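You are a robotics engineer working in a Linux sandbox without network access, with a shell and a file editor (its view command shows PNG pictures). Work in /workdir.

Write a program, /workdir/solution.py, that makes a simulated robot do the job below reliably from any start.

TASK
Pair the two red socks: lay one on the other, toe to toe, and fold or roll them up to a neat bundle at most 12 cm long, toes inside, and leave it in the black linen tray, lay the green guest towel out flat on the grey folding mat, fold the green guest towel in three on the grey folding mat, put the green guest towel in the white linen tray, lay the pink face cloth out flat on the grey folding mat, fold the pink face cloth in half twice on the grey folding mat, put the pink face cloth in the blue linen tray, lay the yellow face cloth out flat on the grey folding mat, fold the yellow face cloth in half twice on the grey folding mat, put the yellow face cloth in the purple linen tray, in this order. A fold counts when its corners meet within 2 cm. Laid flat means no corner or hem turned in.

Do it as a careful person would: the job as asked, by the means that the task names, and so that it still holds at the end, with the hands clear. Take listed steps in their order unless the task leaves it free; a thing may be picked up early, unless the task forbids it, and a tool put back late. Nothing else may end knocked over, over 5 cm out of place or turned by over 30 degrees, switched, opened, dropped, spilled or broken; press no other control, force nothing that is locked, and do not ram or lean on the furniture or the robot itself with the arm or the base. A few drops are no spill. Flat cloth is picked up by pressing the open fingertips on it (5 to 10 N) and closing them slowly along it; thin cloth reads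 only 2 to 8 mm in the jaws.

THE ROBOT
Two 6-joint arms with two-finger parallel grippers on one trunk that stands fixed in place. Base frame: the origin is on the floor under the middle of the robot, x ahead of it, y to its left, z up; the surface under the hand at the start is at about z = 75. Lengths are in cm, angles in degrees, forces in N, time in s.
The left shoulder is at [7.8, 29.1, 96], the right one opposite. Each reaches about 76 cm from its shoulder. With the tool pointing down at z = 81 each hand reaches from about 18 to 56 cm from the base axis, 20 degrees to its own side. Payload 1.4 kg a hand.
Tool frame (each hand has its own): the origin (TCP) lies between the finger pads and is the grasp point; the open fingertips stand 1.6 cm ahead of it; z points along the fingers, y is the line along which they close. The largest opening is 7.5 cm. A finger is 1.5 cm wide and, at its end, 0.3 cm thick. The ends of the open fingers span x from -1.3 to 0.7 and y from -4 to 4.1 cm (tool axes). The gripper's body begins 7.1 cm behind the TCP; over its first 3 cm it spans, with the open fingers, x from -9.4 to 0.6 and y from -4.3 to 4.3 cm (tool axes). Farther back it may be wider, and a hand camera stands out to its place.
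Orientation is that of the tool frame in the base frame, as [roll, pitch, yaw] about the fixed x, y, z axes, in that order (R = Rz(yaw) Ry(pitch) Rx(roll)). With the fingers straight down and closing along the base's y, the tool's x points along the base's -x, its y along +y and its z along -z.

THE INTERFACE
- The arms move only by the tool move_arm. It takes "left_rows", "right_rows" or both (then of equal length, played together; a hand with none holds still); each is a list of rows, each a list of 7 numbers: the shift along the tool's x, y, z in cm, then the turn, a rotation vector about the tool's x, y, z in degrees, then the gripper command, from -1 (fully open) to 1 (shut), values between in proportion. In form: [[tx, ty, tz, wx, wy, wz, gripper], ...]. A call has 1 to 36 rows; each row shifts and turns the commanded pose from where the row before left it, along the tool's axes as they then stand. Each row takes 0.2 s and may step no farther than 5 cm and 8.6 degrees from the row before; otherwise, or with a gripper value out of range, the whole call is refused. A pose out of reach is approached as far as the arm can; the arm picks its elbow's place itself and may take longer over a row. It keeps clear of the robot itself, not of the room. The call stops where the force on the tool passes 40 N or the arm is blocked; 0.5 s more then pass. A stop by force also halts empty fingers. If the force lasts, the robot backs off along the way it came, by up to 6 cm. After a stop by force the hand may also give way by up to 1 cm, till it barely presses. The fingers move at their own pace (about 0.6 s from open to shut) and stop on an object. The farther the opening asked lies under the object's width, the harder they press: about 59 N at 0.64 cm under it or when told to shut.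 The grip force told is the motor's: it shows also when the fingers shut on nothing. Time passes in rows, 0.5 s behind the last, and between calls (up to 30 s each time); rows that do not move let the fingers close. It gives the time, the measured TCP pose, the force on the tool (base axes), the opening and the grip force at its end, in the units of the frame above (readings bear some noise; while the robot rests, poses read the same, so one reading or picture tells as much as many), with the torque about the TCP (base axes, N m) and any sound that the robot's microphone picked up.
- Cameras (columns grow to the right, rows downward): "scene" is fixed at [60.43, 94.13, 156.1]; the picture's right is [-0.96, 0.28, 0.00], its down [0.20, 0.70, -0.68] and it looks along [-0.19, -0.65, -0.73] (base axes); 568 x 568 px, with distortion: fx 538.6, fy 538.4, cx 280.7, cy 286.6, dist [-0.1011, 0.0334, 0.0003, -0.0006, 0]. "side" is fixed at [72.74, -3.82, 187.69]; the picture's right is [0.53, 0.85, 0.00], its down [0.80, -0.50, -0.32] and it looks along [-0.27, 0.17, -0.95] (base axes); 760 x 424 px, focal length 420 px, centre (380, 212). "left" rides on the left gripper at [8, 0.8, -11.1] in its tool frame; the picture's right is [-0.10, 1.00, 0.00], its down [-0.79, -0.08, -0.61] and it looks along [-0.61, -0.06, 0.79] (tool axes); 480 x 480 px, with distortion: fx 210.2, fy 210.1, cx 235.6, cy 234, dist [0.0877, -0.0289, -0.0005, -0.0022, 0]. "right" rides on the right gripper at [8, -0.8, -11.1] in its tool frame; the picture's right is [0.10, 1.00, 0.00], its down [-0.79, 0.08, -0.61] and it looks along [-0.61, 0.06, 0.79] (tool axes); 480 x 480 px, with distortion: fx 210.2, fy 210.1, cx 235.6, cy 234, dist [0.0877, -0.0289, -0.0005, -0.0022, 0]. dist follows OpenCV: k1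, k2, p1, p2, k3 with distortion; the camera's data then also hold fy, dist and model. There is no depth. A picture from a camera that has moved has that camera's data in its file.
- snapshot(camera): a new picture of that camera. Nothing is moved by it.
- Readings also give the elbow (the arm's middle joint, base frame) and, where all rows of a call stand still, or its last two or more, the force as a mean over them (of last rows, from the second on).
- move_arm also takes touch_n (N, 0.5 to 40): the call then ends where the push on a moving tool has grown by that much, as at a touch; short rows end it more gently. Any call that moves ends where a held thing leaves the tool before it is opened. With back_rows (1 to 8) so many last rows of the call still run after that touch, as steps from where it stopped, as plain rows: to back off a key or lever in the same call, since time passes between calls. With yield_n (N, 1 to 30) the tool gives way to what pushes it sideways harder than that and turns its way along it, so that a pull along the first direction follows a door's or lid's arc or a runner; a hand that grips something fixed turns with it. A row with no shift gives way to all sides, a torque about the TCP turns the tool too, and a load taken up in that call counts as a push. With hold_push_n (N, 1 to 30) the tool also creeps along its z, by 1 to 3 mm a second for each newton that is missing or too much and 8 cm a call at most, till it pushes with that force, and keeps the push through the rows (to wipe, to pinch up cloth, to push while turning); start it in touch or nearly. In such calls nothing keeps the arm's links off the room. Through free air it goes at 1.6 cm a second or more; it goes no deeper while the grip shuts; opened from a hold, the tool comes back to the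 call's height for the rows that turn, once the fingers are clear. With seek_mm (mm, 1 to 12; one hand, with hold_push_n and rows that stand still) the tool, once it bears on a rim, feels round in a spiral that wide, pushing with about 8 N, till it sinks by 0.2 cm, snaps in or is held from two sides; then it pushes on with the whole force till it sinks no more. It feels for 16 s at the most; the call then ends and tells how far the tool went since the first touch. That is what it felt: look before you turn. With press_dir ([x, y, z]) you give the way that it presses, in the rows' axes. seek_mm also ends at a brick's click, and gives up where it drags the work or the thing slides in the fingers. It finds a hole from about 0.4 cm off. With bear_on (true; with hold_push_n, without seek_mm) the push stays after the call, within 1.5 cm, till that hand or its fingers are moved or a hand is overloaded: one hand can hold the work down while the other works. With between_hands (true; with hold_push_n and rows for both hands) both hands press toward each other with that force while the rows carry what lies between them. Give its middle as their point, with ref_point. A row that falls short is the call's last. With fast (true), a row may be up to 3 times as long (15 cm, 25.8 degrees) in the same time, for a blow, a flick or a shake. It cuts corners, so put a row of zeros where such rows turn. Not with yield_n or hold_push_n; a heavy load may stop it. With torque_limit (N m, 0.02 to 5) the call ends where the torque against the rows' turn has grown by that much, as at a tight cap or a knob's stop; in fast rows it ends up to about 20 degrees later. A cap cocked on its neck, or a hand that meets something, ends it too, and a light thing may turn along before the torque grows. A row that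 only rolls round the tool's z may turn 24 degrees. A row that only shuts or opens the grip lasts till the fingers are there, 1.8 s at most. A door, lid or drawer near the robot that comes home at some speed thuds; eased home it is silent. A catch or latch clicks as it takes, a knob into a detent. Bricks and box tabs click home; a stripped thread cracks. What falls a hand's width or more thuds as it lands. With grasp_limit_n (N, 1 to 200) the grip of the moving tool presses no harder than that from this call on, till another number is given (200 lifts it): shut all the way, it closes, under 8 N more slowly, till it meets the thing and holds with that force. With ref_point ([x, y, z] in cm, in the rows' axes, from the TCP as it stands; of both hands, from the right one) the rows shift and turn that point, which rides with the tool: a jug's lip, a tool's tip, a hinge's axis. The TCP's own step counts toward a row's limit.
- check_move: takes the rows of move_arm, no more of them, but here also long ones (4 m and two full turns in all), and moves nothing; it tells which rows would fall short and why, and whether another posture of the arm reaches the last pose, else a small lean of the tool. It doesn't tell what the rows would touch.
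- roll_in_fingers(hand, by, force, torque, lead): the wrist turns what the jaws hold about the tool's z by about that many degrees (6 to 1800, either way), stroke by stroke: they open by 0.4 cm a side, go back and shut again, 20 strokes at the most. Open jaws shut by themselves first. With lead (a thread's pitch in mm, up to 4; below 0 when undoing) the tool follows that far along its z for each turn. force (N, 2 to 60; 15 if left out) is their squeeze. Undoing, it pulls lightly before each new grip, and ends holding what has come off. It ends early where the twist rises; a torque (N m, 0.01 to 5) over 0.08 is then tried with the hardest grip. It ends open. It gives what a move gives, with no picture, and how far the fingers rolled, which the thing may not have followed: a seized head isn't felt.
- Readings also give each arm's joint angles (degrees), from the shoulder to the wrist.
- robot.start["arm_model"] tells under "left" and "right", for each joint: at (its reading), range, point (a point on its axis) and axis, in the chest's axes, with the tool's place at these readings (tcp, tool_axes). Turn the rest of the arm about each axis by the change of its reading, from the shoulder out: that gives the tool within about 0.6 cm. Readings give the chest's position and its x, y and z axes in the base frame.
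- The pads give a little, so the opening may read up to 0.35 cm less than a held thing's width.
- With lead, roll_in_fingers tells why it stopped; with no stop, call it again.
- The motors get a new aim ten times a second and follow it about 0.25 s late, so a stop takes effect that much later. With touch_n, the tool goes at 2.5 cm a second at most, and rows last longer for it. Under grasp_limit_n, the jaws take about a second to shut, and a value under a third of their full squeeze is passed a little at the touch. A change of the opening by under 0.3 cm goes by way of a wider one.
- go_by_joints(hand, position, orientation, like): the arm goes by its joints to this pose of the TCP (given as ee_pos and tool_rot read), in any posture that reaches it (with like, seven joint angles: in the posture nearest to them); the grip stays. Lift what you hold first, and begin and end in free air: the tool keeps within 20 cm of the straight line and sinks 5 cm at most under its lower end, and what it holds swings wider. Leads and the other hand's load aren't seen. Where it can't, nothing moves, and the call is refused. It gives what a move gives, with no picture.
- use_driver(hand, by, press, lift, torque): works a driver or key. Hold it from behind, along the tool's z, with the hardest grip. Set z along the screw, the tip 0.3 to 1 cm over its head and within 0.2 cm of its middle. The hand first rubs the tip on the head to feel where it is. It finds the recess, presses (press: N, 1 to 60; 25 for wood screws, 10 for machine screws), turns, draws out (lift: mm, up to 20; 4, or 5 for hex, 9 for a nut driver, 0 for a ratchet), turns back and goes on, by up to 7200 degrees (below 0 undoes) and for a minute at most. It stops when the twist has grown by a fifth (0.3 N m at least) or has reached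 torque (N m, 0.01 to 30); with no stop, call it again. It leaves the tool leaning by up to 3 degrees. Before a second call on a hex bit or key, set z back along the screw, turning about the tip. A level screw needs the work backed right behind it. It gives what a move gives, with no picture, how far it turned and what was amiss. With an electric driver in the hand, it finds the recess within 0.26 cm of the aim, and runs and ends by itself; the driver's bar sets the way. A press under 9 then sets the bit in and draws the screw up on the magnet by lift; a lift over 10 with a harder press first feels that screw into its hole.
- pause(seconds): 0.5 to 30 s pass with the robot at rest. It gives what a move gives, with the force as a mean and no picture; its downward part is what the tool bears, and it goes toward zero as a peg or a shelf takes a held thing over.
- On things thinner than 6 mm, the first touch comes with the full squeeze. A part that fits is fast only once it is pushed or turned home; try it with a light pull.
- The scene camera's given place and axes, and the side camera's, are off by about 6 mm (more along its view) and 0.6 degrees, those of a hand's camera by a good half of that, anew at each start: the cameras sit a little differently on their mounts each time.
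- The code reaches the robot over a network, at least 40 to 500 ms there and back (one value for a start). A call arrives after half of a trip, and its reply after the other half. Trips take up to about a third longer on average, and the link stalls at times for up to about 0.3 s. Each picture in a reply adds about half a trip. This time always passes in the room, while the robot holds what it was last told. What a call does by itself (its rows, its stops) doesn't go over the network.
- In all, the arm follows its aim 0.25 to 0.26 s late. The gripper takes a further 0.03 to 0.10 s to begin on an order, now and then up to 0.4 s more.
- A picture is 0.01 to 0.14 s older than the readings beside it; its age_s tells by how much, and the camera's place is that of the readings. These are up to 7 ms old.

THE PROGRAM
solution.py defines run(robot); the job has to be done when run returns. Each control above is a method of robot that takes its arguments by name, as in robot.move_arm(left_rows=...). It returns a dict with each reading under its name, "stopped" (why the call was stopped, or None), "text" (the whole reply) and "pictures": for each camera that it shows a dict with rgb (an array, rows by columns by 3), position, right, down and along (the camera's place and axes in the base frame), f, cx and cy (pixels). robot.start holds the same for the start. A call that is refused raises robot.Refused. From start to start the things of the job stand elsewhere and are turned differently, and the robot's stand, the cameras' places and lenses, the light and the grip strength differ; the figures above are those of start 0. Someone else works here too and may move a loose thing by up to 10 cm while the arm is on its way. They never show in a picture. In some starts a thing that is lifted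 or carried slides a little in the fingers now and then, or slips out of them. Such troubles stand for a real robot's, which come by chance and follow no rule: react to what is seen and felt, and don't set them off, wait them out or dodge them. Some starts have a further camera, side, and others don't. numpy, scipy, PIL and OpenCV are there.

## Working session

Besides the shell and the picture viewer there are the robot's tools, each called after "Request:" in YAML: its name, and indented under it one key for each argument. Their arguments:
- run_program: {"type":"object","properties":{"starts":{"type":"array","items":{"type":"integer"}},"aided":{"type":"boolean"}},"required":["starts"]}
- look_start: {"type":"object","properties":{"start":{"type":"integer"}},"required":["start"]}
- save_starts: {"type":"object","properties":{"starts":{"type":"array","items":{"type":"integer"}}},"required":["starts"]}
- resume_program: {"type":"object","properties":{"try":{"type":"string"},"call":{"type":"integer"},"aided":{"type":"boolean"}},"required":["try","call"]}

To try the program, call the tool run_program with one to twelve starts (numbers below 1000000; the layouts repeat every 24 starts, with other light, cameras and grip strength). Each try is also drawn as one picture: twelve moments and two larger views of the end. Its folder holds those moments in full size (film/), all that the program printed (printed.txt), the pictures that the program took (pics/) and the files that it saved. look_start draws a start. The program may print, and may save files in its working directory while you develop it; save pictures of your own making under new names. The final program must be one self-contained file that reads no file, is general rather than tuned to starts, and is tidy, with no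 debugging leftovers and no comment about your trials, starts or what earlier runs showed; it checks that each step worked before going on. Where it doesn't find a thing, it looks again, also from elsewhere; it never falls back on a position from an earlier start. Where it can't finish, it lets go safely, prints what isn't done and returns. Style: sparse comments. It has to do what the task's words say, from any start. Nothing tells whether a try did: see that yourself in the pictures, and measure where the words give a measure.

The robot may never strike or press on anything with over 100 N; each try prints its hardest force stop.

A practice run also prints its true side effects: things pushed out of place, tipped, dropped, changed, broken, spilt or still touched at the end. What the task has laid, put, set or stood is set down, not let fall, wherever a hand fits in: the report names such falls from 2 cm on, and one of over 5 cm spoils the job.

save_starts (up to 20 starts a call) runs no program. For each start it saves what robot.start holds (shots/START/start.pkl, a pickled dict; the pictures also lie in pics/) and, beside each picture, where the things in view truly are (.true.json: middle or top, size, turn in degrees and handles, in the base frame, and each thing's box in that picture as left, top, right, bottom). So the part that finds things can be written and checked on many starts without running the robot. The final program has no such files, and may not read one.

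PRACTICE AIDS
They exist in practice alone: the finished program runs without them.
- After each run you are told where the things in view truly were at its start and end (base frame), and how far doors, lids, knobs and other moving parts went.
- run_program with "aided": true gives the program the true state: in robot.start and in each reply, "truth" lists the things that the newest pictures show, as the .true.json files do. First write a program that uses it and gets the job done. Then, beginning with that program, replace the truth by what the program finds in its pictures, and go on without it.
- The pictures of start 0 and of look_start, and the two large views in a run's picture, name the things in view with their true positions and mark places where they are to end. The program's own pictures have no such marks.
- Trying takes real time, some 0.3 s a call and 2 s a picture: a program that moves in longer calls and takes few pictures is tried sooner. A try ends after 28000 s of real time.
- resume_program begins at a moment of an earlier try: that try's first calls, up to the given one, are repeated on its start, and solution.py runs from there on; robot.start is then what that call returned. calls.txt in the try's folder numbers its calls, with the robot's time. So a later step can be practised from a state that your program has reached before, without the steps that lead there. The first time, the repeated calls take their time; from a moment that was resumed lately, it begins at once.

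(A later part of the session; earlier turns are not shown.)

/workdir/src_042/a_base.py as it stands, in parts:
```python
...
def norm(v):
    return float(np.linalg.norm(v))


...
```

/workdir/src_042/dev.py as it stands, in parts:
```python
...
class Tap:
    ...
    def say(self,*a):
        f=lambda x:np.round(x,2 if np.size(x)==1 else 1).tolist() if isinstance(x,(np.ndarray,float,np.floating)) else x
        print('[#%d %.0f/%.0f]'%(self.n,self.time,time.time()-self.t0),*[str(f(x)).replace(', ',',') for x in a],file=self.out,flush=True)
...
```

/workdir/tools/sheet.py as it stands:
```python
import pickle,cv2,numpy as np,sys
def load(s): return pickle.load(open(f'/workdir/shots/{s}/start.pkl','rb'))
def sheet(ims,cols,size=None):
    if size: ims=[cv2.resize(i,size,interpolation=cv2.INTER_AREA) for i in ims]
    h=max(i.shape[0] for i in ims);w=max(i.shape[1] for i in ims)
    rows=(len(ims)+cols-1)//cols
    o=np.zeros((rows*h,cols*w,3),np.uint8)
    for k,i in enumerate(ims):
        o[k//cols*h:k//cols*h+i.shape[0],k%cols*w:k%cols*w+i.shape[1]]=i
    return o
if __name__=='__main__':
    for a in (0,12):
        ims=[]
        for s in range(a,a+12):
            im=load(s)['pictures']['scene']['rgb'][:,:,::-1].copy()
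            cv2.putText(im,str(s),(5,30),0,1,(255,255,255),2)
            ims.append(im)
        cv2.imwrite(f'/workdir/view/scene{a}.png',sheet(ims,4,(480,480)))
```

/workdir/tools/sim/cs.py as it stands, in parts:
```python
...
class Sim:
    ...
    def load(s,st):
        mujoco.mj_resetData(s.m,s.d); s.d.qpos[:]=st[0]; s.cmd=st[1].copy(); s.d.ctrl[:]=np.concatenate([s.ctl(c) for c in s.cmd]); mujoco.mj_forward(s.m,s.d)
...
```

```bash
cd /workdir; export OMP_NUM_THREADS=1; cat > /tmp/sm.py <<'E'
import glob,json,re,sys,numpy as np
for run in sorted(glob.glob('/workdir/runs/%s_start*'%sys.argv[1])):
    out=[]; n=0
    for l in open(run+'/say.txt'):
        m=re.match(r'\[#\d+ (\d+)/(\d+)\] (\S+) ?(.*)',l)
        if not m: continue
        t,rt,k,rest=m.groups()
        if k=='hold': n+=1
        if k=='NOTE' and not rest.startswith('flat'):
            w=rest.split(); e=w[w.index('err')+1]
            out.append(('(%dh) '%n if n else '')+'%s %s e%s'%(w[0][:4],w[1],e[:4])); n=0
        if k=='UPSET': out.append('X@%s%s'%(t,'' if 'askew' in rest else '['+rest[:40]+']'))
        if k in('DONE','FAILED','END','ABORT'): out.append('%s%s@%s/%s\n   '%('(%dh) '%n if n else '',k,t,rt)); n=0
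    print(run[-3:],', '.join(out).rstrip())
E
python3 /tmp/sm.py 042
```

```text
192 DONE@94/1194
   , (7h) part -0.76 e1.12, thir -0.83 e2.5, stow 0.27 e2.27, X@394, (8h) part -0.34 e1.41, thir -0.42 e3.65, stow -1.06 e1.66, DONE@740/3659
   , (1h) half 0.59 e3.61, X@806, (1h) half 0.04 e2.39, X@869, (8h) half -0.36 e2.04, quar -0.46 e2.02, stow 0.1 e3.42, DONE@1185/5066
   , (2h) half -0.51 e1.49, quar -0.28 e2.12, agai -0.19 eNone, stow -0.31 e3.13, DONE@1356/5672
   , END@1359/5675
193 DONE@91/1240
   , (5h) part -0.35 e1.17, thir -0.7 e2.21, stow -1.06 e1.78, DONE@338/2279
   , (2h) half 0.03 e2.97, X@432, (7h) half -0.78 e0.58, quar -0.61 e1.61, stow 0.07 e2.63, X@729, (4h) half -0.59 e1.66, quar -0.4 e1.39, stow -0.14 e2.84, DONE@944/4287
   , (2h) half -0.47 e1.8, quar -0.27 e1.92, stow 0.2 e3.72, X@1084, (3h) half -0.64 e4.74, quar -0.46 e24.5, stow 0.04 e2.02, X@1275, (3h) ABORT@1358/5706
194 DONE@95/1092
   , (6h) part -0.65 e1.02, thir -0.62 e3.23, stow -0.89 e2.44, DONE@390/2189
   , (2h) half -0.74 e1.94, quar -0.43 e1.8, X@532[stopped in row 12 (left hand): the force], (8h) half -0.6 e3.28, quar -0.11 e11.0, stow 0.96 e12.2, X@879, (5h) half -0.66 e1.6, quar -0.59 e1.3, stow -0.18 e3.18, DONE@1124/4560
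   , (2h) half -0.01 e3.58, quar -0.33 e2.24, stow -0.12 e1.42, DONE@1274/5019
   , END@1277/5024
196 DONE@99/1177
   , (5h) part -0.1 e1.74, thir 1.08 e2.77, X@312, (15h) part 0.11 e1.91, thir 0.4 e3.56, stow -1.02 e2.11, DONE@834/3807
   , (5h) half -0.14 e2.8, quar 0.27 e9.75, X@1030, (10h) half -0.46 e2.51, quar -0.46 e2.02, stow -0.37 e1.92, DONE@1393/5662
   , (1h) ABORT@1412/5726
197 DONE@106/1239
   , (6h) part -0.72 e1.21, thir -0.19 e3.21, stow -0.91 e2.07, DONE@435/2454
   , (6h) half 0.16 e2.52, X@670, (4h) half -0.22 e2.34, quar 0.09 e11.1, X@871, (4h) half 0.6 e4.66, X@1040, (2h) half 0.34 e2.56, quar 4.66 e12.7, X@1172, (3h) half -0.3 e1.7, quar -0.23 e2.02, stow -0.35 e2.42, DONE@1367/5280
   , (2h) half -0.5 e2.24, quar -0.66 e1.84, ABORT@1502/5707
201 DONE@84/1066
   , (5h) part -0.58 e1.43, thir -0.63 e2.74, stow -0.56 e3.62, DONE@317/2048
   , (2h) half -0.78 e1.6, quar -0.59 e1.55, stow -0.51 e2.19, DONE@447/2529
   , (10h) half -0.28 e2.22, quar -0.48 e1.8, stow 0.18 e1.0, X@812, (12h) half -0.47 e1.73, quar -0.49 e1.52, stow -0.2 e1.66, DONE@1223/5139
   , END@1227/5144
204 DONE@89/1155
   , (9h) agai -0.59 eNone, part -0.46 e1.37, thir -0.5 e2.15, stow -0.61 e2.31, X@474[the green guest towel isn't in its tray], (14h) part -0.58 e1.1, thir 0.11 e3.13, stow -1.1 e2.26, DONE@967/4086
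   , (2h) half -0.53 e2.15, quar -0.69 e1.94, stow -0.77 e2.01, DONE@1115/4497
   , (2h) half -0.6 e1.55, quar -0.51 e2.32, stow -0.06 e2.41, DONE@1260/4982
   , END@1263/4986
206 DONE@85/1104
   , (4h) part -0.29 e0.6, thir 1.23 e4.26, X@271, (5h) part -0.67 e1.72, thir -0.42 e4.19, stow -0.49 e3.17, DONE@550/3032
   , (2h) half -0.24 e2.12, quar -0.74 e1.7, stow -0.29 e2.21, DONE@706/3540
   , (5h) half -0.33 e2.56, quar -0.22 e1.94, agai -0.35 eNone, agai -0.3 eNone, agai -0.24 eNone, agai -0.18 eNone, X@962[the yellow face cloth isn't in its tray], (2h) half -0.35 e2.42, quar 0.37 e10.5, X@1068, (7h) half -0.56 e1.7, quar -0.51 e1.9, stow -0.49 e2.42, DONE@1315/5506
   , END@1318/5510
209 DONE@94/1264
   , (3h) part -0.23 e1.22, thir 0.45 e2.39, X@276, (20h) part -0.61 e1.26, thir 0.72 e4.75, stow 0.31 e3.38, X@1009[the green guest towel isn't in its tray], (6h) part -0.66 e0.41, thir 1.34 e4.08, stow 2.36 e4.03, X@1340, (4h) ABORT@1469/5702
211 DONE@101/1524
   , (4h) part -0.62 e1.15, thir -0.19 e3.01, stow -0.95 e2.0, DONE@339/2470
   , (4h) half 1.42 e4.67, X@528, (2h) half -0.39 e2.47, quar 0.09 e7.92, X@665, (13h) half 0.64 e3.58, X@1070, (2h) half 0.99 e3.97, X@1188, (1h) half -0.21 e1.92, quar -0.28 e2.28, stow -0.56 e1.7, DONE@1321/5622
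   , X@1345[stopped in row 12 (left hand): the arm w], (1h) ABORT@1345/5701
213 X@41[stopped in row 8 (right hand): the force], X@68[stopped in row 5 (left hand): the force ], X@95[stopped in row 3 (right hand): the force], X@123[stopped in row 3 (left hand): the force ], X@152[stopped in row 3 (left hand): the force ], X@182[stopped in row 3 (left hand): the force ], X@211[stopped in row 3 (left hand): the force ], X@240[stopped in row 10 (left hand): the force], X@287[the socks won't fold], ABORT@291/5741
214 X@31[the socks won't fold], X@220[the socks won't fold], FAILED@299/2191
   , END@304/2288
```

```bash
cd /workdir; export OMP_NUM_THREADS=1; cat > /tmp/an.py <<'E'
import glob,json,numpy as np,sys
np.set_printoptions(precision=1,suppress=True,linewidth=220)
u=lambda v:np.asarray(v)/np.linalg.norm(v)
H=[];T=[];Q=[]
for run in sorted(glob.glob('/workdir/runs/042_start*')):
    try: R=[json.loads(l) for l in open(run+'/res.jsonl')]
    except Exception: continue
    for i,r in enumerate(R):
        if r['what']=='quarter':
            way=np.array(r['way']); C0=np.array(r['C0'])[:,:2]; z=np.array(r['C0'])[:,2]; q0=np.array(r['q0']); (h,g),=r['grips'].items(); pt=np.array(g[0])
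            o=np.argsort(-C0@way); near=o[:2][np.argsort(z[o[:2]])]; far=o[2:][np.argsort(z[o[2:]])]
            x=np.array([-way[1],way[0]]); x*=np.sign(x@(C0.mean(0)-q0.mean(0)))
            gap=[p['gap'] for p in R[:i] if p['what']=='pinch'][-1]
            C=np.array(r['C'])[:,:2]; b=C[far[0]]
            print(r['no'],h[0],'err %4.1f'%r['err'],'gap %.2f'%gap,'lo/hi beyond inner finger (way,x)',[np.round([(C0[k]-pt)@way,(C0[k]-pt)@x],1).tolist() for k in near],'stay hi-lo',np.array([(C0[far[1]]-C0[far[0]])@-way,(C0[far[1]]-C0[far[0]])@x]),'| after rel. base: stayhi, movhi, movlo',*[np.array([(C[k]-b)@-way,(C[k]-b)@x]) for k in (far[1],near[1],near[0])])
        if r['what']=='third':
            way=np.array(r['way']); C=np.array(r['C'])[:,:2]; C0=np.array(r['C0'])[:,:2]; q=np.array(r['quad'])
            o=np.argsort(-C0@way); mv=o[:2][np.argsort(C0[o[:2],0])]; inn=o[2:][np.argsort(C0[o[2:],0])]
            oq=np.argsort(-q@way); cr=oq[:2][np.argsort(q[oq[:2],0])]; op=oq[2:][np.argsort(q[oq[2:],0])]
            f=lambda d:np.array([d@way,d[0]])
            T.append('%d err %.1f inner-crease near,far %s %s | moved-edge %s %s | width %.1f %.1f | part len %s'%(r['no'],r['err'],f(C[inn[0]]-q[cr[0]]),f(C[inn[1]]-q[cr[1]]),f(C[mv[0]]-q[op[0]]),f(C[mv[1]]-q[op[1]]),*[(q[a]-q[b])@way for a,b in zip(cr,op)],np.array([(C0[mv[k]]-C0[inn[k]])@way for k in (0,1)])))
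print('\n'.join(T))
E
python3 /tmp/an.py; grep -h -B6 "isn't in its tray" runs/042_start20[49]/say.txt | cut -c1-200; grep -B12 "arm w" runs/042_start211/say.txt | cut -c1-220 | tail -16; ls runs/042_start213/v | head -20
```

```text
192 l err  2.0 gap 0.53 lo/hi beyond inner finger (way,x) [[2.9, 2.4], [0.9, 2.0]] stay hi-lo [ 1.1 -0.9] | after rel. base: stayhi, movhi, movlo [ 1.1 -0.9] [1.  0.1] [-0.6  0.2]
192 l err  2.1 gap 0.92 lo/hi beyond inner finger (way,x) [[3.3, 2.3], [1.9, 2.9]] stay hi-lo [ 0.9 -0.3] | after rel. base: stayhi, movhi, movlo [ 0.9 -0.2] [1.8 0.3] [-0.2 -0.5]
193 l err  1.6 gap 1.43 lo/hi beyond inner finger (way,x) [[2.7, 2.2], [2.2, 2.4]] stay hi-lo [ 0.3 -0.5] | after rel. base: stayhi, movhi, movlo [ 0.3 -0.5] [ 1.  -0.3] [-0.6 -0.1]
193 l err  1.4 gap 0.96 lo/hi beyond inner finger (way,x) [[2.7, 1.7], [1.2, 2.5]] stay hi-lo [ 0.9 -1.1] | after rel. base: stayhi, movhi, movlo [ 1.  -0.7] [ 1.1 -0.1] [-0.  -0.9]
193 l err  1.9 gap 1.01 lo/hi beyond inner finger (way,x) [[2.8, 2.6], [1.0, 2.6]] stay hi-lo [ 1.2 -1. ] | after rel. base: stayhi, movhi, movlo [ 1.1 -1.1] [ 0.8 -0.6] [-0.4  0.1]
193 l err 24.5 gap 0.60 lo/hi beyond inner finger (way,x) [[-1.4, 27.8], [-1.2, 25.6]] stay hi-lo [-3.5 -3.2] | after rel. base: stayhi, movhi, movlo [-3.5 -3.2] [-24.6  -1.2] [-24.4   1. ]
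194 r err  1.8 gap 1.34 lo/hi beyond inner finger (way,x) [[2.6, 2.1], [0.7, 2.5]] stay hi-lo [ 1.5 -0.3] | after rel. base: stayhi, movhi, movlo [ 1.5 -0.3] [1.1 0.4] [-0.3 -0.2]
194 r err 11.0 gap 0.41 lo/hi beyond inner finger (way,x) [[2.3, 3.1], [-0.3, 1.1]] stay hi-lo [0.1 0.9] | after rel. base: stayhi, movhi, movlo [0.4 0.9] [-10.3  -1.9] [-1.3  0.9]
194 r err  1.3 gap 0.92 lo/hi beyond inner finger (way,x) [[2.3, 2.5], [0.7, 2.6]] stay hi-lo [ 1.  -0.7] | after rel. base: stayhi, movhi, movlo [ 1.2 -0.2] [0.7 0.4] [0.1 0.4]
194 r err  2.2 gap 0.49 lo/hi beyond inner finger (way,x) [[3.5, 0.9], [0.5, 2.9]] stay hi-lo [ 2.3 -0.4] | after rel. base: stayhi, movhi, movlo [ 2.2 -0.4] [1.5 0.5] [ 1.5 -1. ]
196 r err  9.8 gap 0.52 lo/hi beyond inner finger (way,x) [[2.8, 2.1], [-0.0, 2.0]] stay hi-lo [0.8 0.7] | after rel. base: stayhi, movhi, movlo [0.3 0.9] [-9.4  0.3] [-0.3  0.9]
196 r err  2.0 gap 0.45 lo/hi beyond inner finger (way,x) [[2.7, 0.7], [0.7, 2.1]] stay hi-lo [ 1.9 -0.7] | after rel. base: stayhi, movhi, movlo [ 2.  -0.5] [1.1 0.4] [ 1.2 -0.1]
197 l err 11.1 gap 0.34 lo/hi beyond inner finger (way,x) [[2.4, 1.6], [0.2, 2.2]] stay hi-lo [ 1.1 -0.3] | after rel. base: stayhi, movhi, movlo [ 1.2 -0.3] [-9.9  0.1] [-0.7 -1. ]
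197 l err 12.7 gap 0.35 lo/hi beyond inner finger (way,x) [[0.2, 2.9], [2.4, 1.5]] stay hi-lo [1.9 1.6] | after rel. base: stayhi, movhi, movlo [1.9 1.6] [-10.6  -1.3] [-9.3  0.2]
197 l err  2.0 gap 0.68 lo/hi beyond inner finger (way,x) [[2.3, 2.4], [0.8, 2.7]] stay hi-lo [ 0.8 -1.5] | after rel. base: stayhi, movhi, movlo [ 0.9 -0.9] [ 0.2 -0.4] [-0.8  0.2]
197 l err  1.8 gap 1.38 lo/hi beyond inner finger (way,x) [[2.6, 2.2], [0.6, 3.2]] stay hi-lo [ 1.6 -0.7] | after rel. base: stayhi, movhi, movlo [ 1.5 -0.8] [ 1.8 -0.4] [ 0.6 -1.7]
201 l err  1.6 gap 1.25 lo/hi beyond inner finger (way,x) [[2.7, 2.7], [1.1, 2.8]] stay hi-lo [0.7 0.2] | after rel. base: stayhi, movhi, movlo [0.8 0.3] [1.4 0.6] [0.2 0.6]
201 r err  1.8 gap 0.67 lo/hi beyond inner finger (way,x) [[3.0, 2.6], [0.8, 2.3]] stay hi-lo [ 1.6 -0.4] | after rel. base: stayhi, movhi, movlo [ 1.7 -0.4] [0.7 0.8] [0.2 0.6]
201 r err  1.5 gap 0.76 lo/hi beyond inner finger (way,x) [[3.0, 2.6], [1.3, 2.4]] stay hi-lo [1.3 0.5] | after rel. base: stayhi, movhi, movlo [1.4 0.6] [1.5 0.1] [0.2 0.7]
204 l err  1.9 gap 0.54 lo/hi beyond inner finger (way,x) [[2.8, 1.7], [0.9, 2.8]] stay hi-lo [ 1.5 -0.5] | after rel. base: stayhi, movhi, movlo [ 1.5 -0.4] [1.9 0.4] [ 0.8 -0.2]
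204 l err  2.3 gap 1.19 lo/hi beyond inner finger (way,x) [[2.5, 2.3], [1.0, 2.8]] stay hi-lo [ 1.2 -0.5] | after rel. base: stayhi, movhi, movlo [ 1.1 -0.6] [ 0.8 -0.3] [-1.2 -0.9]
206 l err  1.7 gap 0.96 lo/hi beyond inner finger (way,x) [[2.7, 2.4], [0.7, 2.9]] stay hi-lo [ 1.6 -0.9] | after rel. base: stayhi, movhi, movlo [ 1.5 -0.8] [1.7 0. ] [ 0.7 -0.7]
206 l err  1.9 gap 0.44 lo/hi beyond inner finger (way,x) [[3.3, 1.6], [1.5, 3.4]] stay hi-lo [ 1.5 -1.3] | after rel. base: stayhi, movhi, movlo [ 1.7 -0.9] [ 1.1 -0.2] [ 0.5 -1.6]
206 l err 10.5 gap 0.44 lo/hi beyond inner finger (way,x) [[3.4, 3.1], [1.0, 3.1]] stay hi-lo [ 1.8 -1. ] | after rel. base: stayhi, movhi, movlo [ 2.  -0.8] [-8.4 -1.9] [ 1.2 -1.5]
206 l err  1.9 gap 1.18 lo/hi beyond inner finger (way,x) [[2.5, 2.7], [0.8, 2.8]] stay hi-lo [ 0.9 -0.2] | after rel. base: stayhi, movhi, movlo [ 1. -0.] [ 1.8 -0.5] [ 0.3 -0.4]
211 l err  7.9 gap 0.26 lo/hi beyond inner finger (way,x) [[2.2, 1.9], [-0.1, 2.8]] stay hi-lo [1.1 0. ] | after rel. base: stayhi, movhi, movlo [ 1.4 -0.1] [-6.5  0.4] [ 0.4 -1. ]
211 l err  2.3 gap 0.56 lo/hi beyond inner finger (way,x) [[2.5, 2.1], [0.7, 2.5]] stay hi-lo [ 1.1 -1.1] | after rel. base: stayhi, movhi, movlo [ 1.2 -0.6] [0.3 0.8] [-0.8  0.3]
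192 err 2.5 inner-crease near,far [-2.2  1.2] [-1.4 -0.3] | moved-edge [1.1 1. ] [ 1.  -1.1] | width 13.2 13.2 | part len [14.3 13.5]
192 err 3.6 inner-crease near,far [-2.4  1.4] [-3.5 -0.8] | moved-edge [0.8 0.5] [ 1.1 -0.8] | width 13.5 12.7 | part len [14.3 14.3]
193 err 2.2 inner-crease near,far [-1.3  0.4] [-1.7 -1.4] | moved-edge [1.3 0.7] [ 0.8 -0.9] | width 13.3 12.8 | part len [15.6 13.8]
194 err 3.2 inner-crease near,far [-0.6  0.2] [-2.6 -1.9] | moved-edge [1.4 0.2] [ 0.7 -1. ] | width 13.1 13.1 | part len [13.6 13.2]
196 err 2.8 inner-crease near,far [-1.7  2.2] [-1.7  0.5] | moved-edge [1.3 1.8] [ 0.4 -0.3] | width 10.8 14.0 | part len [13.7 15.6]
196 err 3.6 inner-crease near,far [-3.3  1.3] [-1.6 -1.5] | moved-edge [-0.7  0.2] [-0.4 -0.4] | width 13.9 14.8 | part len [16.1 16.9]
197 err 3.2 inner-crease near,far [-1.4  0.2] [-1.6 -1.2] | moved-edge [-0.   0.2] [ 0.4 -3.2] | width 13.2 12.1 | part len [14.6 13.9]
201 err 2.7 inner-crease near,far [-0.6  0.7] [-1.8 -2. ] | moved-edge [2.1 1.2] [ 0.7 -1.3] | width 13.0 13.4 | part len [13.6 15. ]
204 err 2.1 inner-crease near,far [-1.8  1.1] [-2.  -0.9] | moved-edge [0.8 0.8] [ 1.4 -0.8] | width 14.0 12.8 | part len [14.5 14.5]
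204 err 3.1 inner-crease near,far [-2.9  0.9] [-2.2 -1.6] | moved-edge [-0.   0.8] [ 0.5 -0.3] | width 12.9 11.8 | part len [13.3 12.3]
206 err 4.3 inner-crease near,far [-1.9  0.7] [-3.6 -2.2] | moved-edge [-0.3  1.8] [ 0.2 -1.6] | width 10.7 12.2 | part len [12.2 14. ]
206 err 4.2 inner-crease near,far [-2.1  1.4] [-3.9 -1.5] | moved-edge [1.4 0.8] [ 2.3 -0.7] | width 13.3 13.4 | part len [14.3 15.3]
209 err 2.4 inner-crease near,far [-13.4   1.3] [-12.   -0.5] | moved-edge [12.  -0.9] [11.  -0.3] | width 13.2 12.9 | part len [11.8 11.4]
209 err 4.7 inner-crease near,far [-1.7 -0.3] [-3.1 -3.4] | moved-edge [ 3.6 -0.6] [ 4.4 -1.8] | width 11.2 11.3 | part len [14.1 13.9]
209 err 4.1 inner-crease near,far [-15.6   2.3] [-12.7   0.4] | moved-edge [14.6 -2.1] [10.4 -2.8] | width 15.7 12.8 | part len [12.9 13.5]
211 err 3.0 inner-crease near,far [-2.2  1.1] [-1.9 -2.3] | moved-edge [0.7 1.7] [ 0.8 -0.2] | width 14.0 12.1 | part len [15.  14.2]
[#194 462/2549] TRACK hang spread 27.1 [[-4.2,11.1,-18.7],[-0.5,4.5,3.4],[1.7,-4.5,0.7],[0.0,0.2,-23.4]]
[#195 467/2573] in [-0.5,-0.0,0.3] [-2.1,-0.7,1.4] 1.03
[#195 467/2573] TRACK laid spread 26.1 [[-20.2,10.0,3.0],[1.0,5.2,2.2],[1.5,-4.1,-0.7],[-23.1,-0.5,0.0]]
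[#200 474/2595] NOTE stowed -0.61 [14.9,26.5,13.3,25.6] misfit 0.99 off 1.47 err 2.31 0.35 80.0 [[23.2,53.8,80.0],[47.0,48.8,76.8],[45.2,38.5,76.4],[20.3,43.4,76.9]]
[#200 474/2595] TRACK stowed spread 27.2 [[-10.7,7.7,4.6],[13.1,2.7,1.4],[11.3,-7.6,1.0],[-13.6,-2.7,1.5]]
[#200 474/2595] placed 0.84 1.64 2.29
[#200 474/2595] UPSET the green guest towel isn't in its tray
--
[#380 999/4143] in [-0.9,0.0,0.5] [-3.1,-2.1,7.3] 0.73
[#380 999/4143] TRACK laid spread 26.0 [[-21.3,-8.8,1.9],[0.2,-1.1,1.3],[-1.8,8.0,-1.5],[-24.5,-1.1,1.5]]
[#381 1001/4150]    ! right hand out of reach: row 1 (row 1: the arm can't take that pose from this posture; short by 0.0 cm and 3.0 degrees)
[#384 1009/4165] NOTE stowed 0.31 [27.5,12.8,26.8,12.3] misfit 1.91 off 1.63 err 3.38 0.32 80.4 [[21.7,-5.2,79.1],[45.2,2.5,77.7],[41.7,11.7,75.7],[18.4,2.6,78.1]]
[#384 1009/4165] TRACK stowed spread 26.8 [[-10.0,-8.1,3.7],[13.4,-0.4,2.3],[10.0,8.8,0.3],[-13.3,-0.3,2.7]]
[#384 1009/4165] placed -0.43 -1.39 2.38
[#384 1009/4165] UPSET the green guest towel isn't in its tray
[#50 119/1580]    ! stopped in row 8 (left hand): the arm was blocked; the commanded pose is now the measured one
--
[#489 1316/5598] TRACK laid spread 2.7 [[-7.7,-8.7,-1.7],[-7.2,-9.1,-0.8],[-8.0,-8.6,-0.3],[-7.9,-7.5,0.7]]
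[#492 1321/5622] NOTE stowed -0.56 [13.0,12.5,11.9,12.3] misfit 0.74 off 0.86 err 1.7 0.27 79.0 [[19.0,61.6,75.7],[19.4,61.2,76.6],[18.4,61.6,77.0],[18.6,62.7,78.2]]
[#492 1321/5622] TRACK stowed spread 2.8 [[0.2,-0.2,0.3],[0.6,-0.6,1.2],[-0.4,-0.2,1.6],[-0.2,0.9,2.8]]
[#492 1321/5622] placed 0.7 -0.22 -0.8
[#492 1321/5622] DONE folding the pink face cloth and putting it in the blue tray
[#495 1327/5634] NOTE flat None [13.6,21.7,17.6,20.3] misfit 5.78 off 10.92 err None 0.38 80.1 [[68.0,0.8,75.9],[64.1,-13.4,75.3],[53.9,-15.6,76.9],[59.2,6.0,75.3]]
[#495 1327/5634]    cand [(0.66,1.4),(0.33,1.1),(0.22,6.9),(0.34,1.0),(0.14,1.4),(0.5,6.4)]
[#495 1327/5635] hold left [55.3,2.3] 126.95 -11.95 right [53.7,-13.9] 268.73 -33.73
[#497 1332/5645] close left [0.3,0.0] 0.0 yaw/lean 36.95 21.36
[#498 1332/5647] close right [-0.5,0.1] 0.019999999552965164 yaw/lean -1.27 8.06
[#499 1336/5654] down [54.7,3.6,75.7] [1.7,-0.5,0.6] [53.1,-15.4,75.6] [-2.2,-0.2,1.6]
[#500 1341/5679] shut [58.7,1.5,75.3] [-0.6,-0.7,15.2] 1.39 5.6 [53.2,-13.6,75.6] [1.7,0.6,4.9] 0.4 12.6
[#501 1345/5701]    ! stopped in row 12 (left hand): the arm was blocked; the commanded pose is now the measured one
[#501 1345/5701] UPSET stopped in row 12 (left hand): the arm was blocked; the commanded pose is now the measured one
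001_red.pkl
002_close.pkl
003_close.pkl
004_red.pkl
005_close.pkl
006_red.pkl
007_close.pkl
008_red.pkl
009_close.pkl
010_red.pkl
011_close.pkl
012_red.pkl
013_close.pkl
014_red.pkl
015_close.pkl
016_red.pkl
017_close.pkl
018_red.pkl
019_close.pkl
020_red.pkl
```

```bash
cd /workdir; export OMP_NUM_THREADS=1; python3 tools/vs.py 4 380 '042_start213/v/0[01][0-9]_*' 2>&1 | tail -2; sed -n 1,22p runs/042_start213/say.txt | cut -c1-160; python3 - <<'E'
import json
for s in (213,214):
  for l in open(f'/workdir/runs/042_start{s}/res.jsonl').readlines()[:8]:
    r=json.loads(l); print(s,r['what'],r.get('T') or {k:r[k] for k in ('hand','tip','point','out','lean','gap')})
E
```

```text
19
[#4 7/18] SOCKS look 183.12 28.8 [16.6,16.5,16.3,16.3,16.6]
[#4 7/18] stack 0.57 [47.5,-22.1] [31.2,-18.8]
[#6 12/30] close left [0.3,-0.1] 0.009999999776482582 yaw/lean 13.18 14.55
[#7 12/33] close right [0.0,-0.5] 0.0 yaw/lean -38.68 4.0
[#8 14/40] down [44.2,-7.4,75.9] [-1.7,0.6,9.1] [38.2,-33.8,75.5] [1.0,0.6,1.4]
[#9 18/87] shut [44.5,-8.9,76.0] [1.0,-0.8,5.0] 0.22 26.4 [39.3,-32.2,75.5] [-0.3,-0.4,5.3] 0.26 13.1
[#13 29/186] SOCKS look 206.36 29.02 [1.4,2.4,1.3,1.5,1.7]
[#15 32/194] close right [0.0,0.0] 0.009999999776482582 yaw/lean -24.57 17.15
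[#16 34/199] down [22.2,-30.7,76.0] [3.0,-1.8,14.2]
[#17 38/278] shut [23.2,-27.9,75.8] [0.6,-0.3,5.4] 0.59 6.5
[#18 41/434]    ! stopped in row 8 (right hand): the force on the tool passed its limit at 40 N (the readings are from after the stop); the commanded pose is no
[#18 41/434] UPSET stopped in row 8 (right hand): the force on the tool passed its limit at 40 N (the readings are from after the stop); the commanded pose is n
[#19 42/541]    ! stopped in row 3 (right hand): the held thing left the tool; the commanded pose is now the measured one
[#26 54/610] SOCKS look 175.16 23.61 [2.5,2.3,1.1,1.3,1.8]
[#28 58/622] close left [0.1,-0.1] 0.0 yaw/lean -26.98 4.0
[#29 61/700] down [29.6,-5.1,75.9] [-2.4,2.1,4.2]
[#30 66/1093] shut [28.7,-6.7,76.0] [1.3,-0.5,6.6] 0.44 11.9
[#31 68/1221]    ! stopped in row 5 (left hand): the force on the tool passed its limit at 40 N (the readings are from after the stop); the commanded pose is no
[#31 68/1221] UPSET stopped in row 5 (left hand): the force on the tool passed its limit at 40 N (the readings are from after the stop); the commanded pose is n
[#39 81/1605] SOCKS look 159.84 22.29 [2.0,2.1,1.3,1.7,1.8]
[#41 84/1634] close right [0.6,1.0] 0.009999999776482582 yaw/lean 21.03 4.0
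[#42 86/1706] down [28.6,-24.8,75.6] [1.3,0.1,7.8]
213 socklook [[[21.22, -30.71, 75.8], [34.12, -19.91, 75.8], [30.32, -2.81, 75.8], [24.82, -4.41, 76.0], [26.82, -20.51, 75.4]], [[37.52, -33.91, 75.9], [50.32, -23.11, 75.8], [46.32, -6.01, 75.8], [40.82, -7.71, 76.0], [43.12, -23.81, 75.4]]]
213 pinch {'hand': 'left', 'tip': [44.55, -8.92, 76.0], 'point': [44.31, -8.81], 'out': 103.175, 'lean': 14.549, 'gap': 0.22}
213 pinch {'hand': 'right', 'tip': [39.33, -32.19, 75.54], 'point': [39.36, -32.07], 'out': -128.684, 'lean': 4.0, 'gap': 0.26}
213 socklook [[[21.12, -30.84, 75.8], [34.02, -20.04, 75.9], [30.22, -2.94, 75.7], [24.72, -4.64, 75.9], [26.82, -20.64, 75.4]], [[21.02, -30.74, 77.2], [31.72, -19.84, 76.5], [30.22, -3.84, 76.6], [25.42, -4.34, 77.2], [25.12, -20.84, 75.6]]]
213 pinch {'hand': 'right', 'tip': [23.23, -27.92, 75.79], 'point': [23.38, -28.33], 'out': -114.575, 'lean': 17.146, 'gap': 0.59}
213 socklook [[[22.81, -25.14, 80.9], [33.71, -20.44, 75.9], [30.21, -3.34, 75.8], [24.61, -4.94, 76.0], [26.51, -20.94, 76.0]], [[22.21, -24.14, 83.1], [31.51, -20.34, 76.7], [30.01, -4.14, 76.6], [25.21, -4.84, 77.2], [24.91, -21.04, 76.9]]]
213 pinch {'hand': 'left', 'tip': [28.74, -6.73, 76.0], 'point': [28.6, -6.41], 'out': 63.023, 'lean': 4.0, 'gap': 0.44}
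213 socklook [[[22.79, -24.47, 81.4], [33.59, -19.77, 75.8], [28.99, -4.77, 78.4], [25.19, -4.67, 76.0], [26.49, -20.67, 75.4]], [[21.89, -24.07, 83.1], [31.59, -19.87, 76.4], [29.09, -5.37, 79.6], [25.09, -4.77, 77.7], [24.89, -20.47, 76.2]]]
214 socklook [[[18.2, -7.31, 75.8], [31.4, 3.19, 75.8], [28.2, 20.39, 75.8], [22.7, 18.99, 76.0], [24.0, 2.89, 75.4]], [[34.1, -2.01, 75.8], [46.5, 9.39, 75.8], [42.0, 26.29, 75.8], [36.6, 24.59, 76.0], [39.2, 8.49, 75.4]]]
214 pinch {'hand': 'left', 'tip': [39.48, 23.94, 75.44], 'point': [40.1, 23.65], 'out': 104.615, 'lean': 4.0, 'gap': 0.31}
214 pinch {'hand': 'right', 'tip': [35.59, 0.37, 75.43], 'point': [35.8, 0.12], 'out': -126.555, 'lean': 4.0, 'gap': 0.26}
214 socklook [[[17.06, -6.55, 75.7], [30.86, 3.25, 75.9], [27.96, 20.55, 75.7], [22.36, 19.15, 76.0], [23.56, 3.15, 75.4]], [[17.96, -6.75, 76.9], [29.16, 3.65, 76.5], [28.36, 19.65, 76.1], [23.86, 19.35, 76.9], [22.36, 3.15, 75.7]]]
214 sockfold [[[16.99, -6.55, 75.7], [30.79, 3.25, 75.9], [27.89, 20.55, 75.7], [22.29, 19.15, 76.0], [23.49, 3.15, 75.4]], [[17.89, -6.75, 76.9], [29.09, 3.65, 76.5], [28.29, 19.65, 76.1], [23.79, 19.35, 76.9], [22.29, 3.15, 75.7]]]
214 sockfold [[[16.95, -6.54, 75.7], [30.75, 3.26, 75.9], [27.85, 20.56, 75.7], [22.25, 19.16, 76.0], [23.45, 3.16, 75.4]], [[17.85, -6.74, 76.9], [29.05, 3.66, 76.5], [28.25, 19.66, 76.1], [23.75, 19.36, 76.9], [22.25, 3.16, 75.7]]]
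214 sockfold [[[16.92, -6.54, 75.7], [30.72, 3.26, 75.9], [27.82, 20.56, 75.7], [22.22, 19.16, 76.0], [23.42, 3.16, 75.4]], [[17.82, -6.74, 76.9], [29.02, 3.66, 76.5], [28.22, 19.66, 76.1], [23.72, 19.36, 76.9], [22.22, 3.16, 75.7]]]
214 socklook [[[16.88, -6.57, 75.7], [30.68, 3.23, 75.9], [27.78, 20.53, 75.7], [22.18, 19.13, 76.0], [23.38, 3.13, 75.4]], [[17.78, -6.77, 76.9], [28.98, 3.63, 76.5], [28.18, 19.63, 76.1], [23.68, 19.33, 76.9], [22.18, 3.13, 75.7]]]
```

View /workdir/view/a.png

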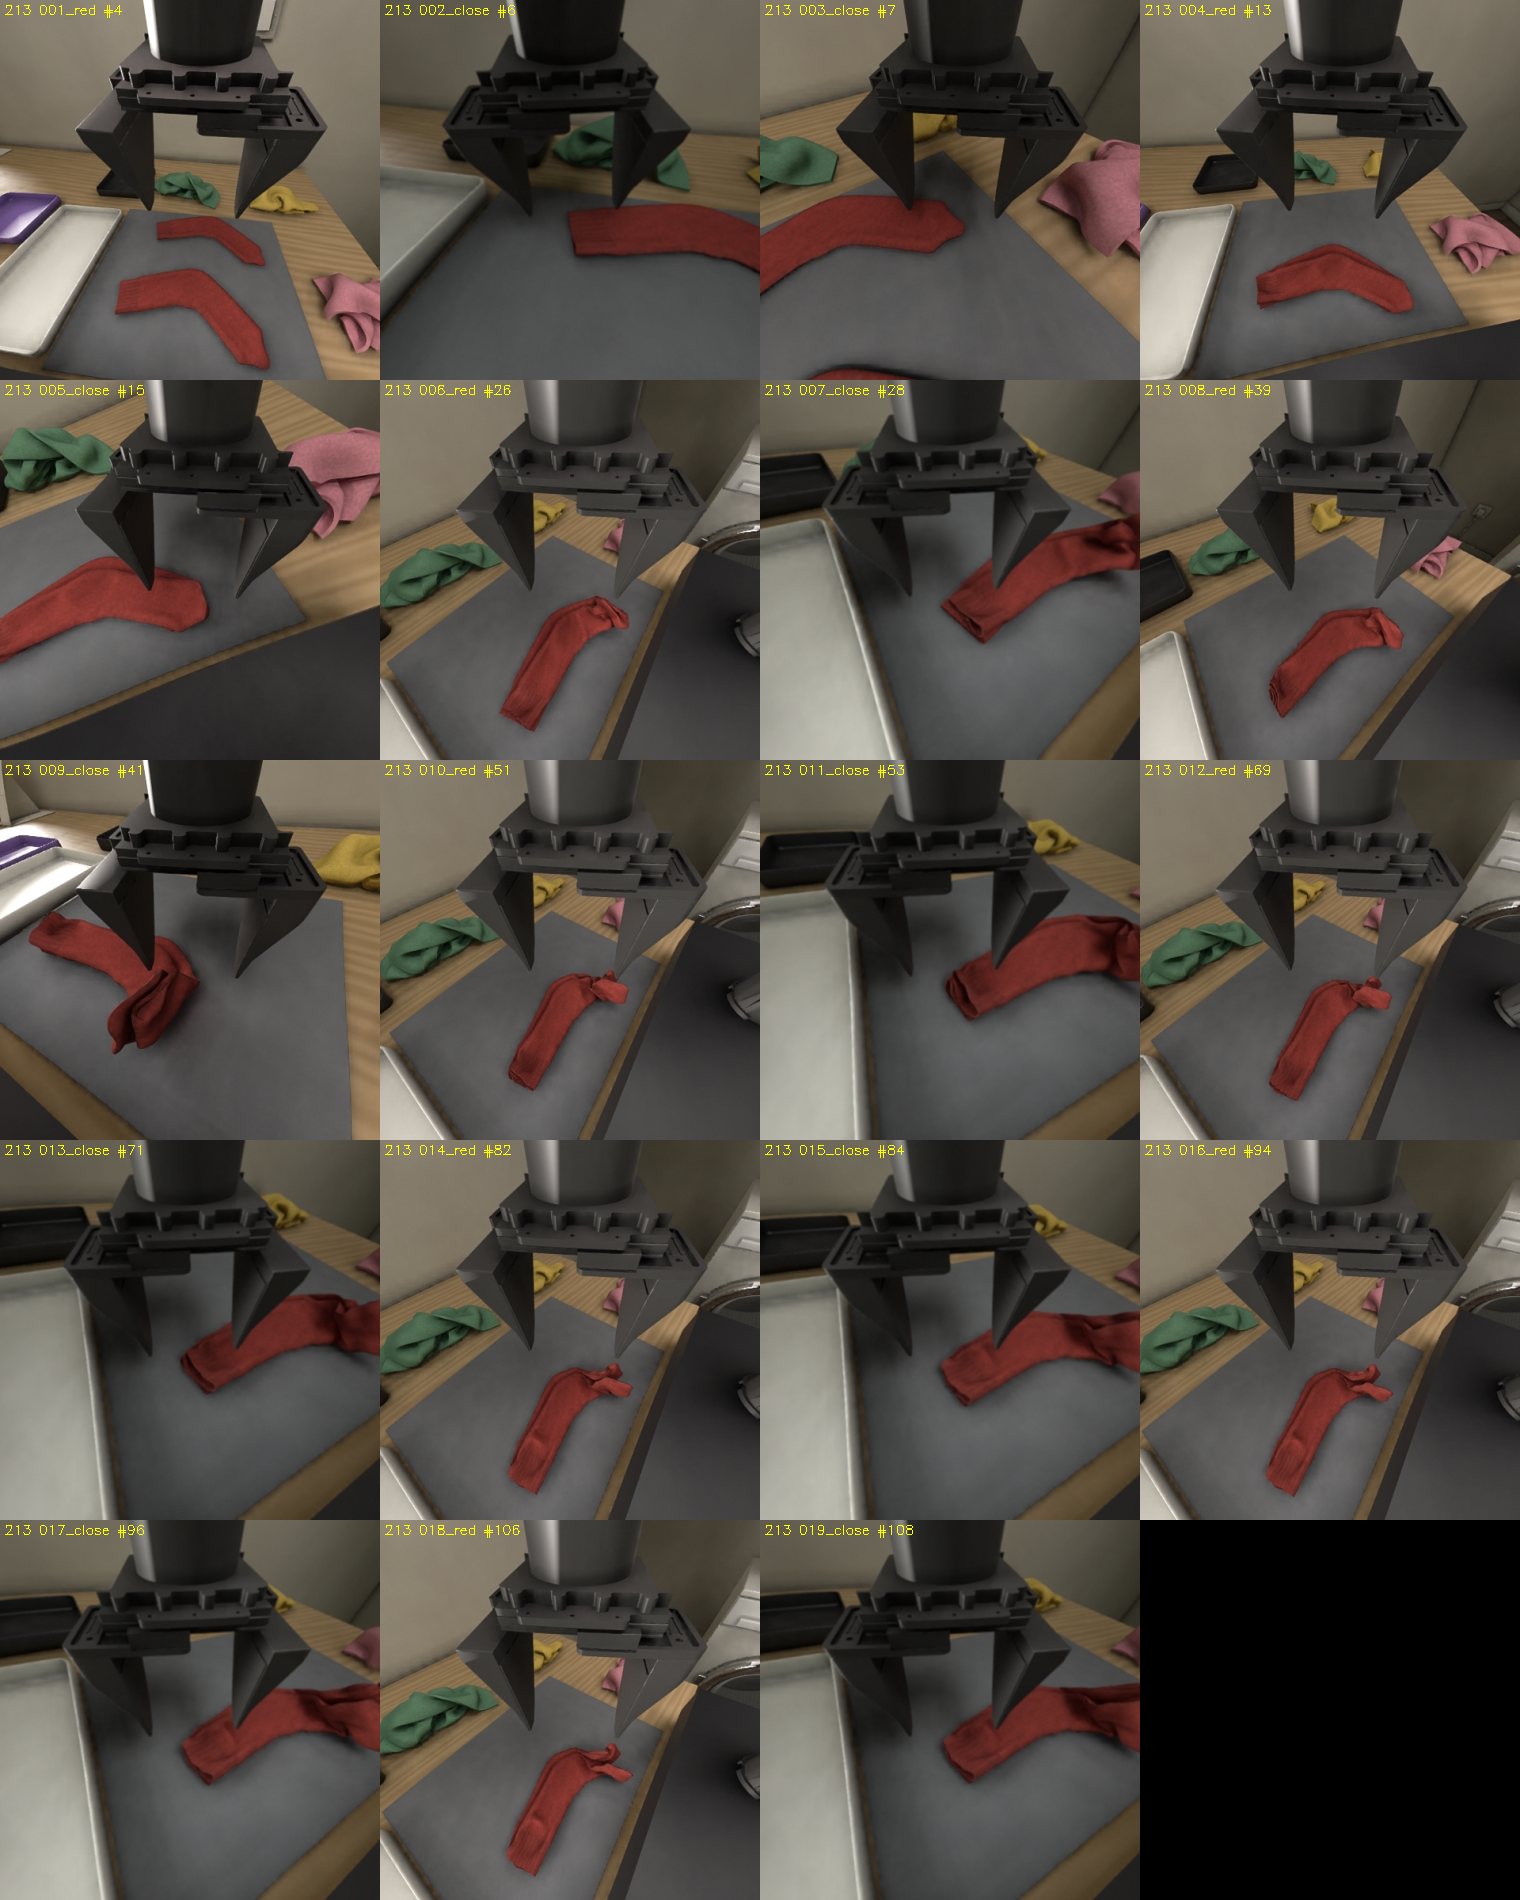

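```bash
cd /workdir; export OMP_NUM_THREADS=1; cat > /tmp/lb.py <<'E'
import pickle,numpy as np
f=open('/workdir/runs/042_start193/log.pkl','rb'); n=0; last=None
while True:
    try: name,kw,r,t=pickle.load(f)
    except Exception: break
    n+=1
    for x in r.get('truth',[]):
        if 'label' in x['name'] and 'feeder' not in x['name']:
            p=np.round(x.get('middle') or x.get('top'),0).tolist()
            if p!=last: print(n,r.get('time_s'),x['name'],p,x.get('size')); last=p
    if 438<n<475 and name=='move_arm': print('  ',n,r['time_s'],np.round(r['left_ee_pos']),np.round(r['left_tool_rot']),r['left_finger_gap'])
E
python3 /tmp/lb.py | head -60; grep -n "handle\|UPSET\|hold" runs/042_start193/say.txt | tail -12 | cut -c1-150; grep -h "handle" runs/042_*/say.txt | cut -d' ' -f4-6 | paste - - - - - -
```

```text
287:[#395 948/4295] hold right [55.9,-15.5] 137.82 0.0
293:[#403 972/4354] hold left [38.0,6.4] 386.1 -71.1 right [27.9,-10.0] 275.14 139.86
321:[#440 1056/4573] handle 89.46 40.0 0.3
332:[#452 1084/4677] UPSET the yellow face cloth lies askew
334:[#458 1096/4699] hold left [41.9,52.8] 134.21 0.0
340:[#466 1119/4805] hold left [34.0,1.4] 100.44 -15.44 right [28.0,-8.9] 180.27 54.73
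348:[#480 1156/4903] hold left [25.3,-7.2] 215.43 -90.43 right [44.9,-8.4] 312.83 -77.83
376:[#518 1247/5195] handle 97.16 40.0 -9.88
387:[#530 1275/5347] UPSET the yellow face cloth lies askew
389:[#536 1286/5376] hold left [41.1,53.4] 143.04 0.0
395:[#544 1309/5487] hold left [36.2,-3.2] 62.99 52.01 right [30.8,-12.1] 197.3 57.7
404:[#558 1344/5658] hold left [46.6,19.5] 44.25 70.75 right [26.5,15.8] 152.46 92.54
-170.86 16.0 -0.02	-173.17 16.0 -5.17	86.24 40.0 -0.69	89.93 40.0 -0.04	90.18 40.0 0.01	-168.48 16.0 0.34
92.45 40.0 -2.91	92.96 40.0 -1.36	89.46 40.0 0.3	97.16 40.0 -9.88	185.74 16.0 2.11	88.78 40.0 0.47
66.46 40.0 21.03	88.72 40.0 -0.67	85.15 40.0 6.49	-169.08 16.0 -2.34	92.7 40.0 -0.24	184.98 16.0 -2.53
91.12 40.0 -3.27	93.49 40.0 82.82	-171.54 16.0 1.37	94.88 40.0 -6.95	87.35 40.0 3.29	87.62 40.0 -1.2
186.7 16.0 177.11	186.53 16.0 179.85	87.07 40.0 1.28	95.08 40.0 83.32	-170.68 16.0 177.44	93.36 40.0 -2.96
93.29 40.0 -0.35	93.08 40.0 -0.87	93.17 40.0 -0.85	90.68 40.0 -0.01	96.15 40.0 -5.61	-1.81 16.0 5.84
-163.05 16.0 -5.72	179.59 16.0 176.39	86.37 40.0 1.86			AttributeError: 'NoneType' object has no attribute 'rint'

The above exception was the direct cause of the following exception:

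Traceback (most recent call last):
  File "/tmp/lb.py", line 9, in <module>
    p=np.round(x.get('middle') or x.get('top'),0).tolist()
      ~~~~~~~~^^^^^^^^^^^^^^^^^^^^^^^^^^^^^^^^^^^
TypeError: loop of ufunc does not support argument 0 of type NoneType which has no callable rint method
```

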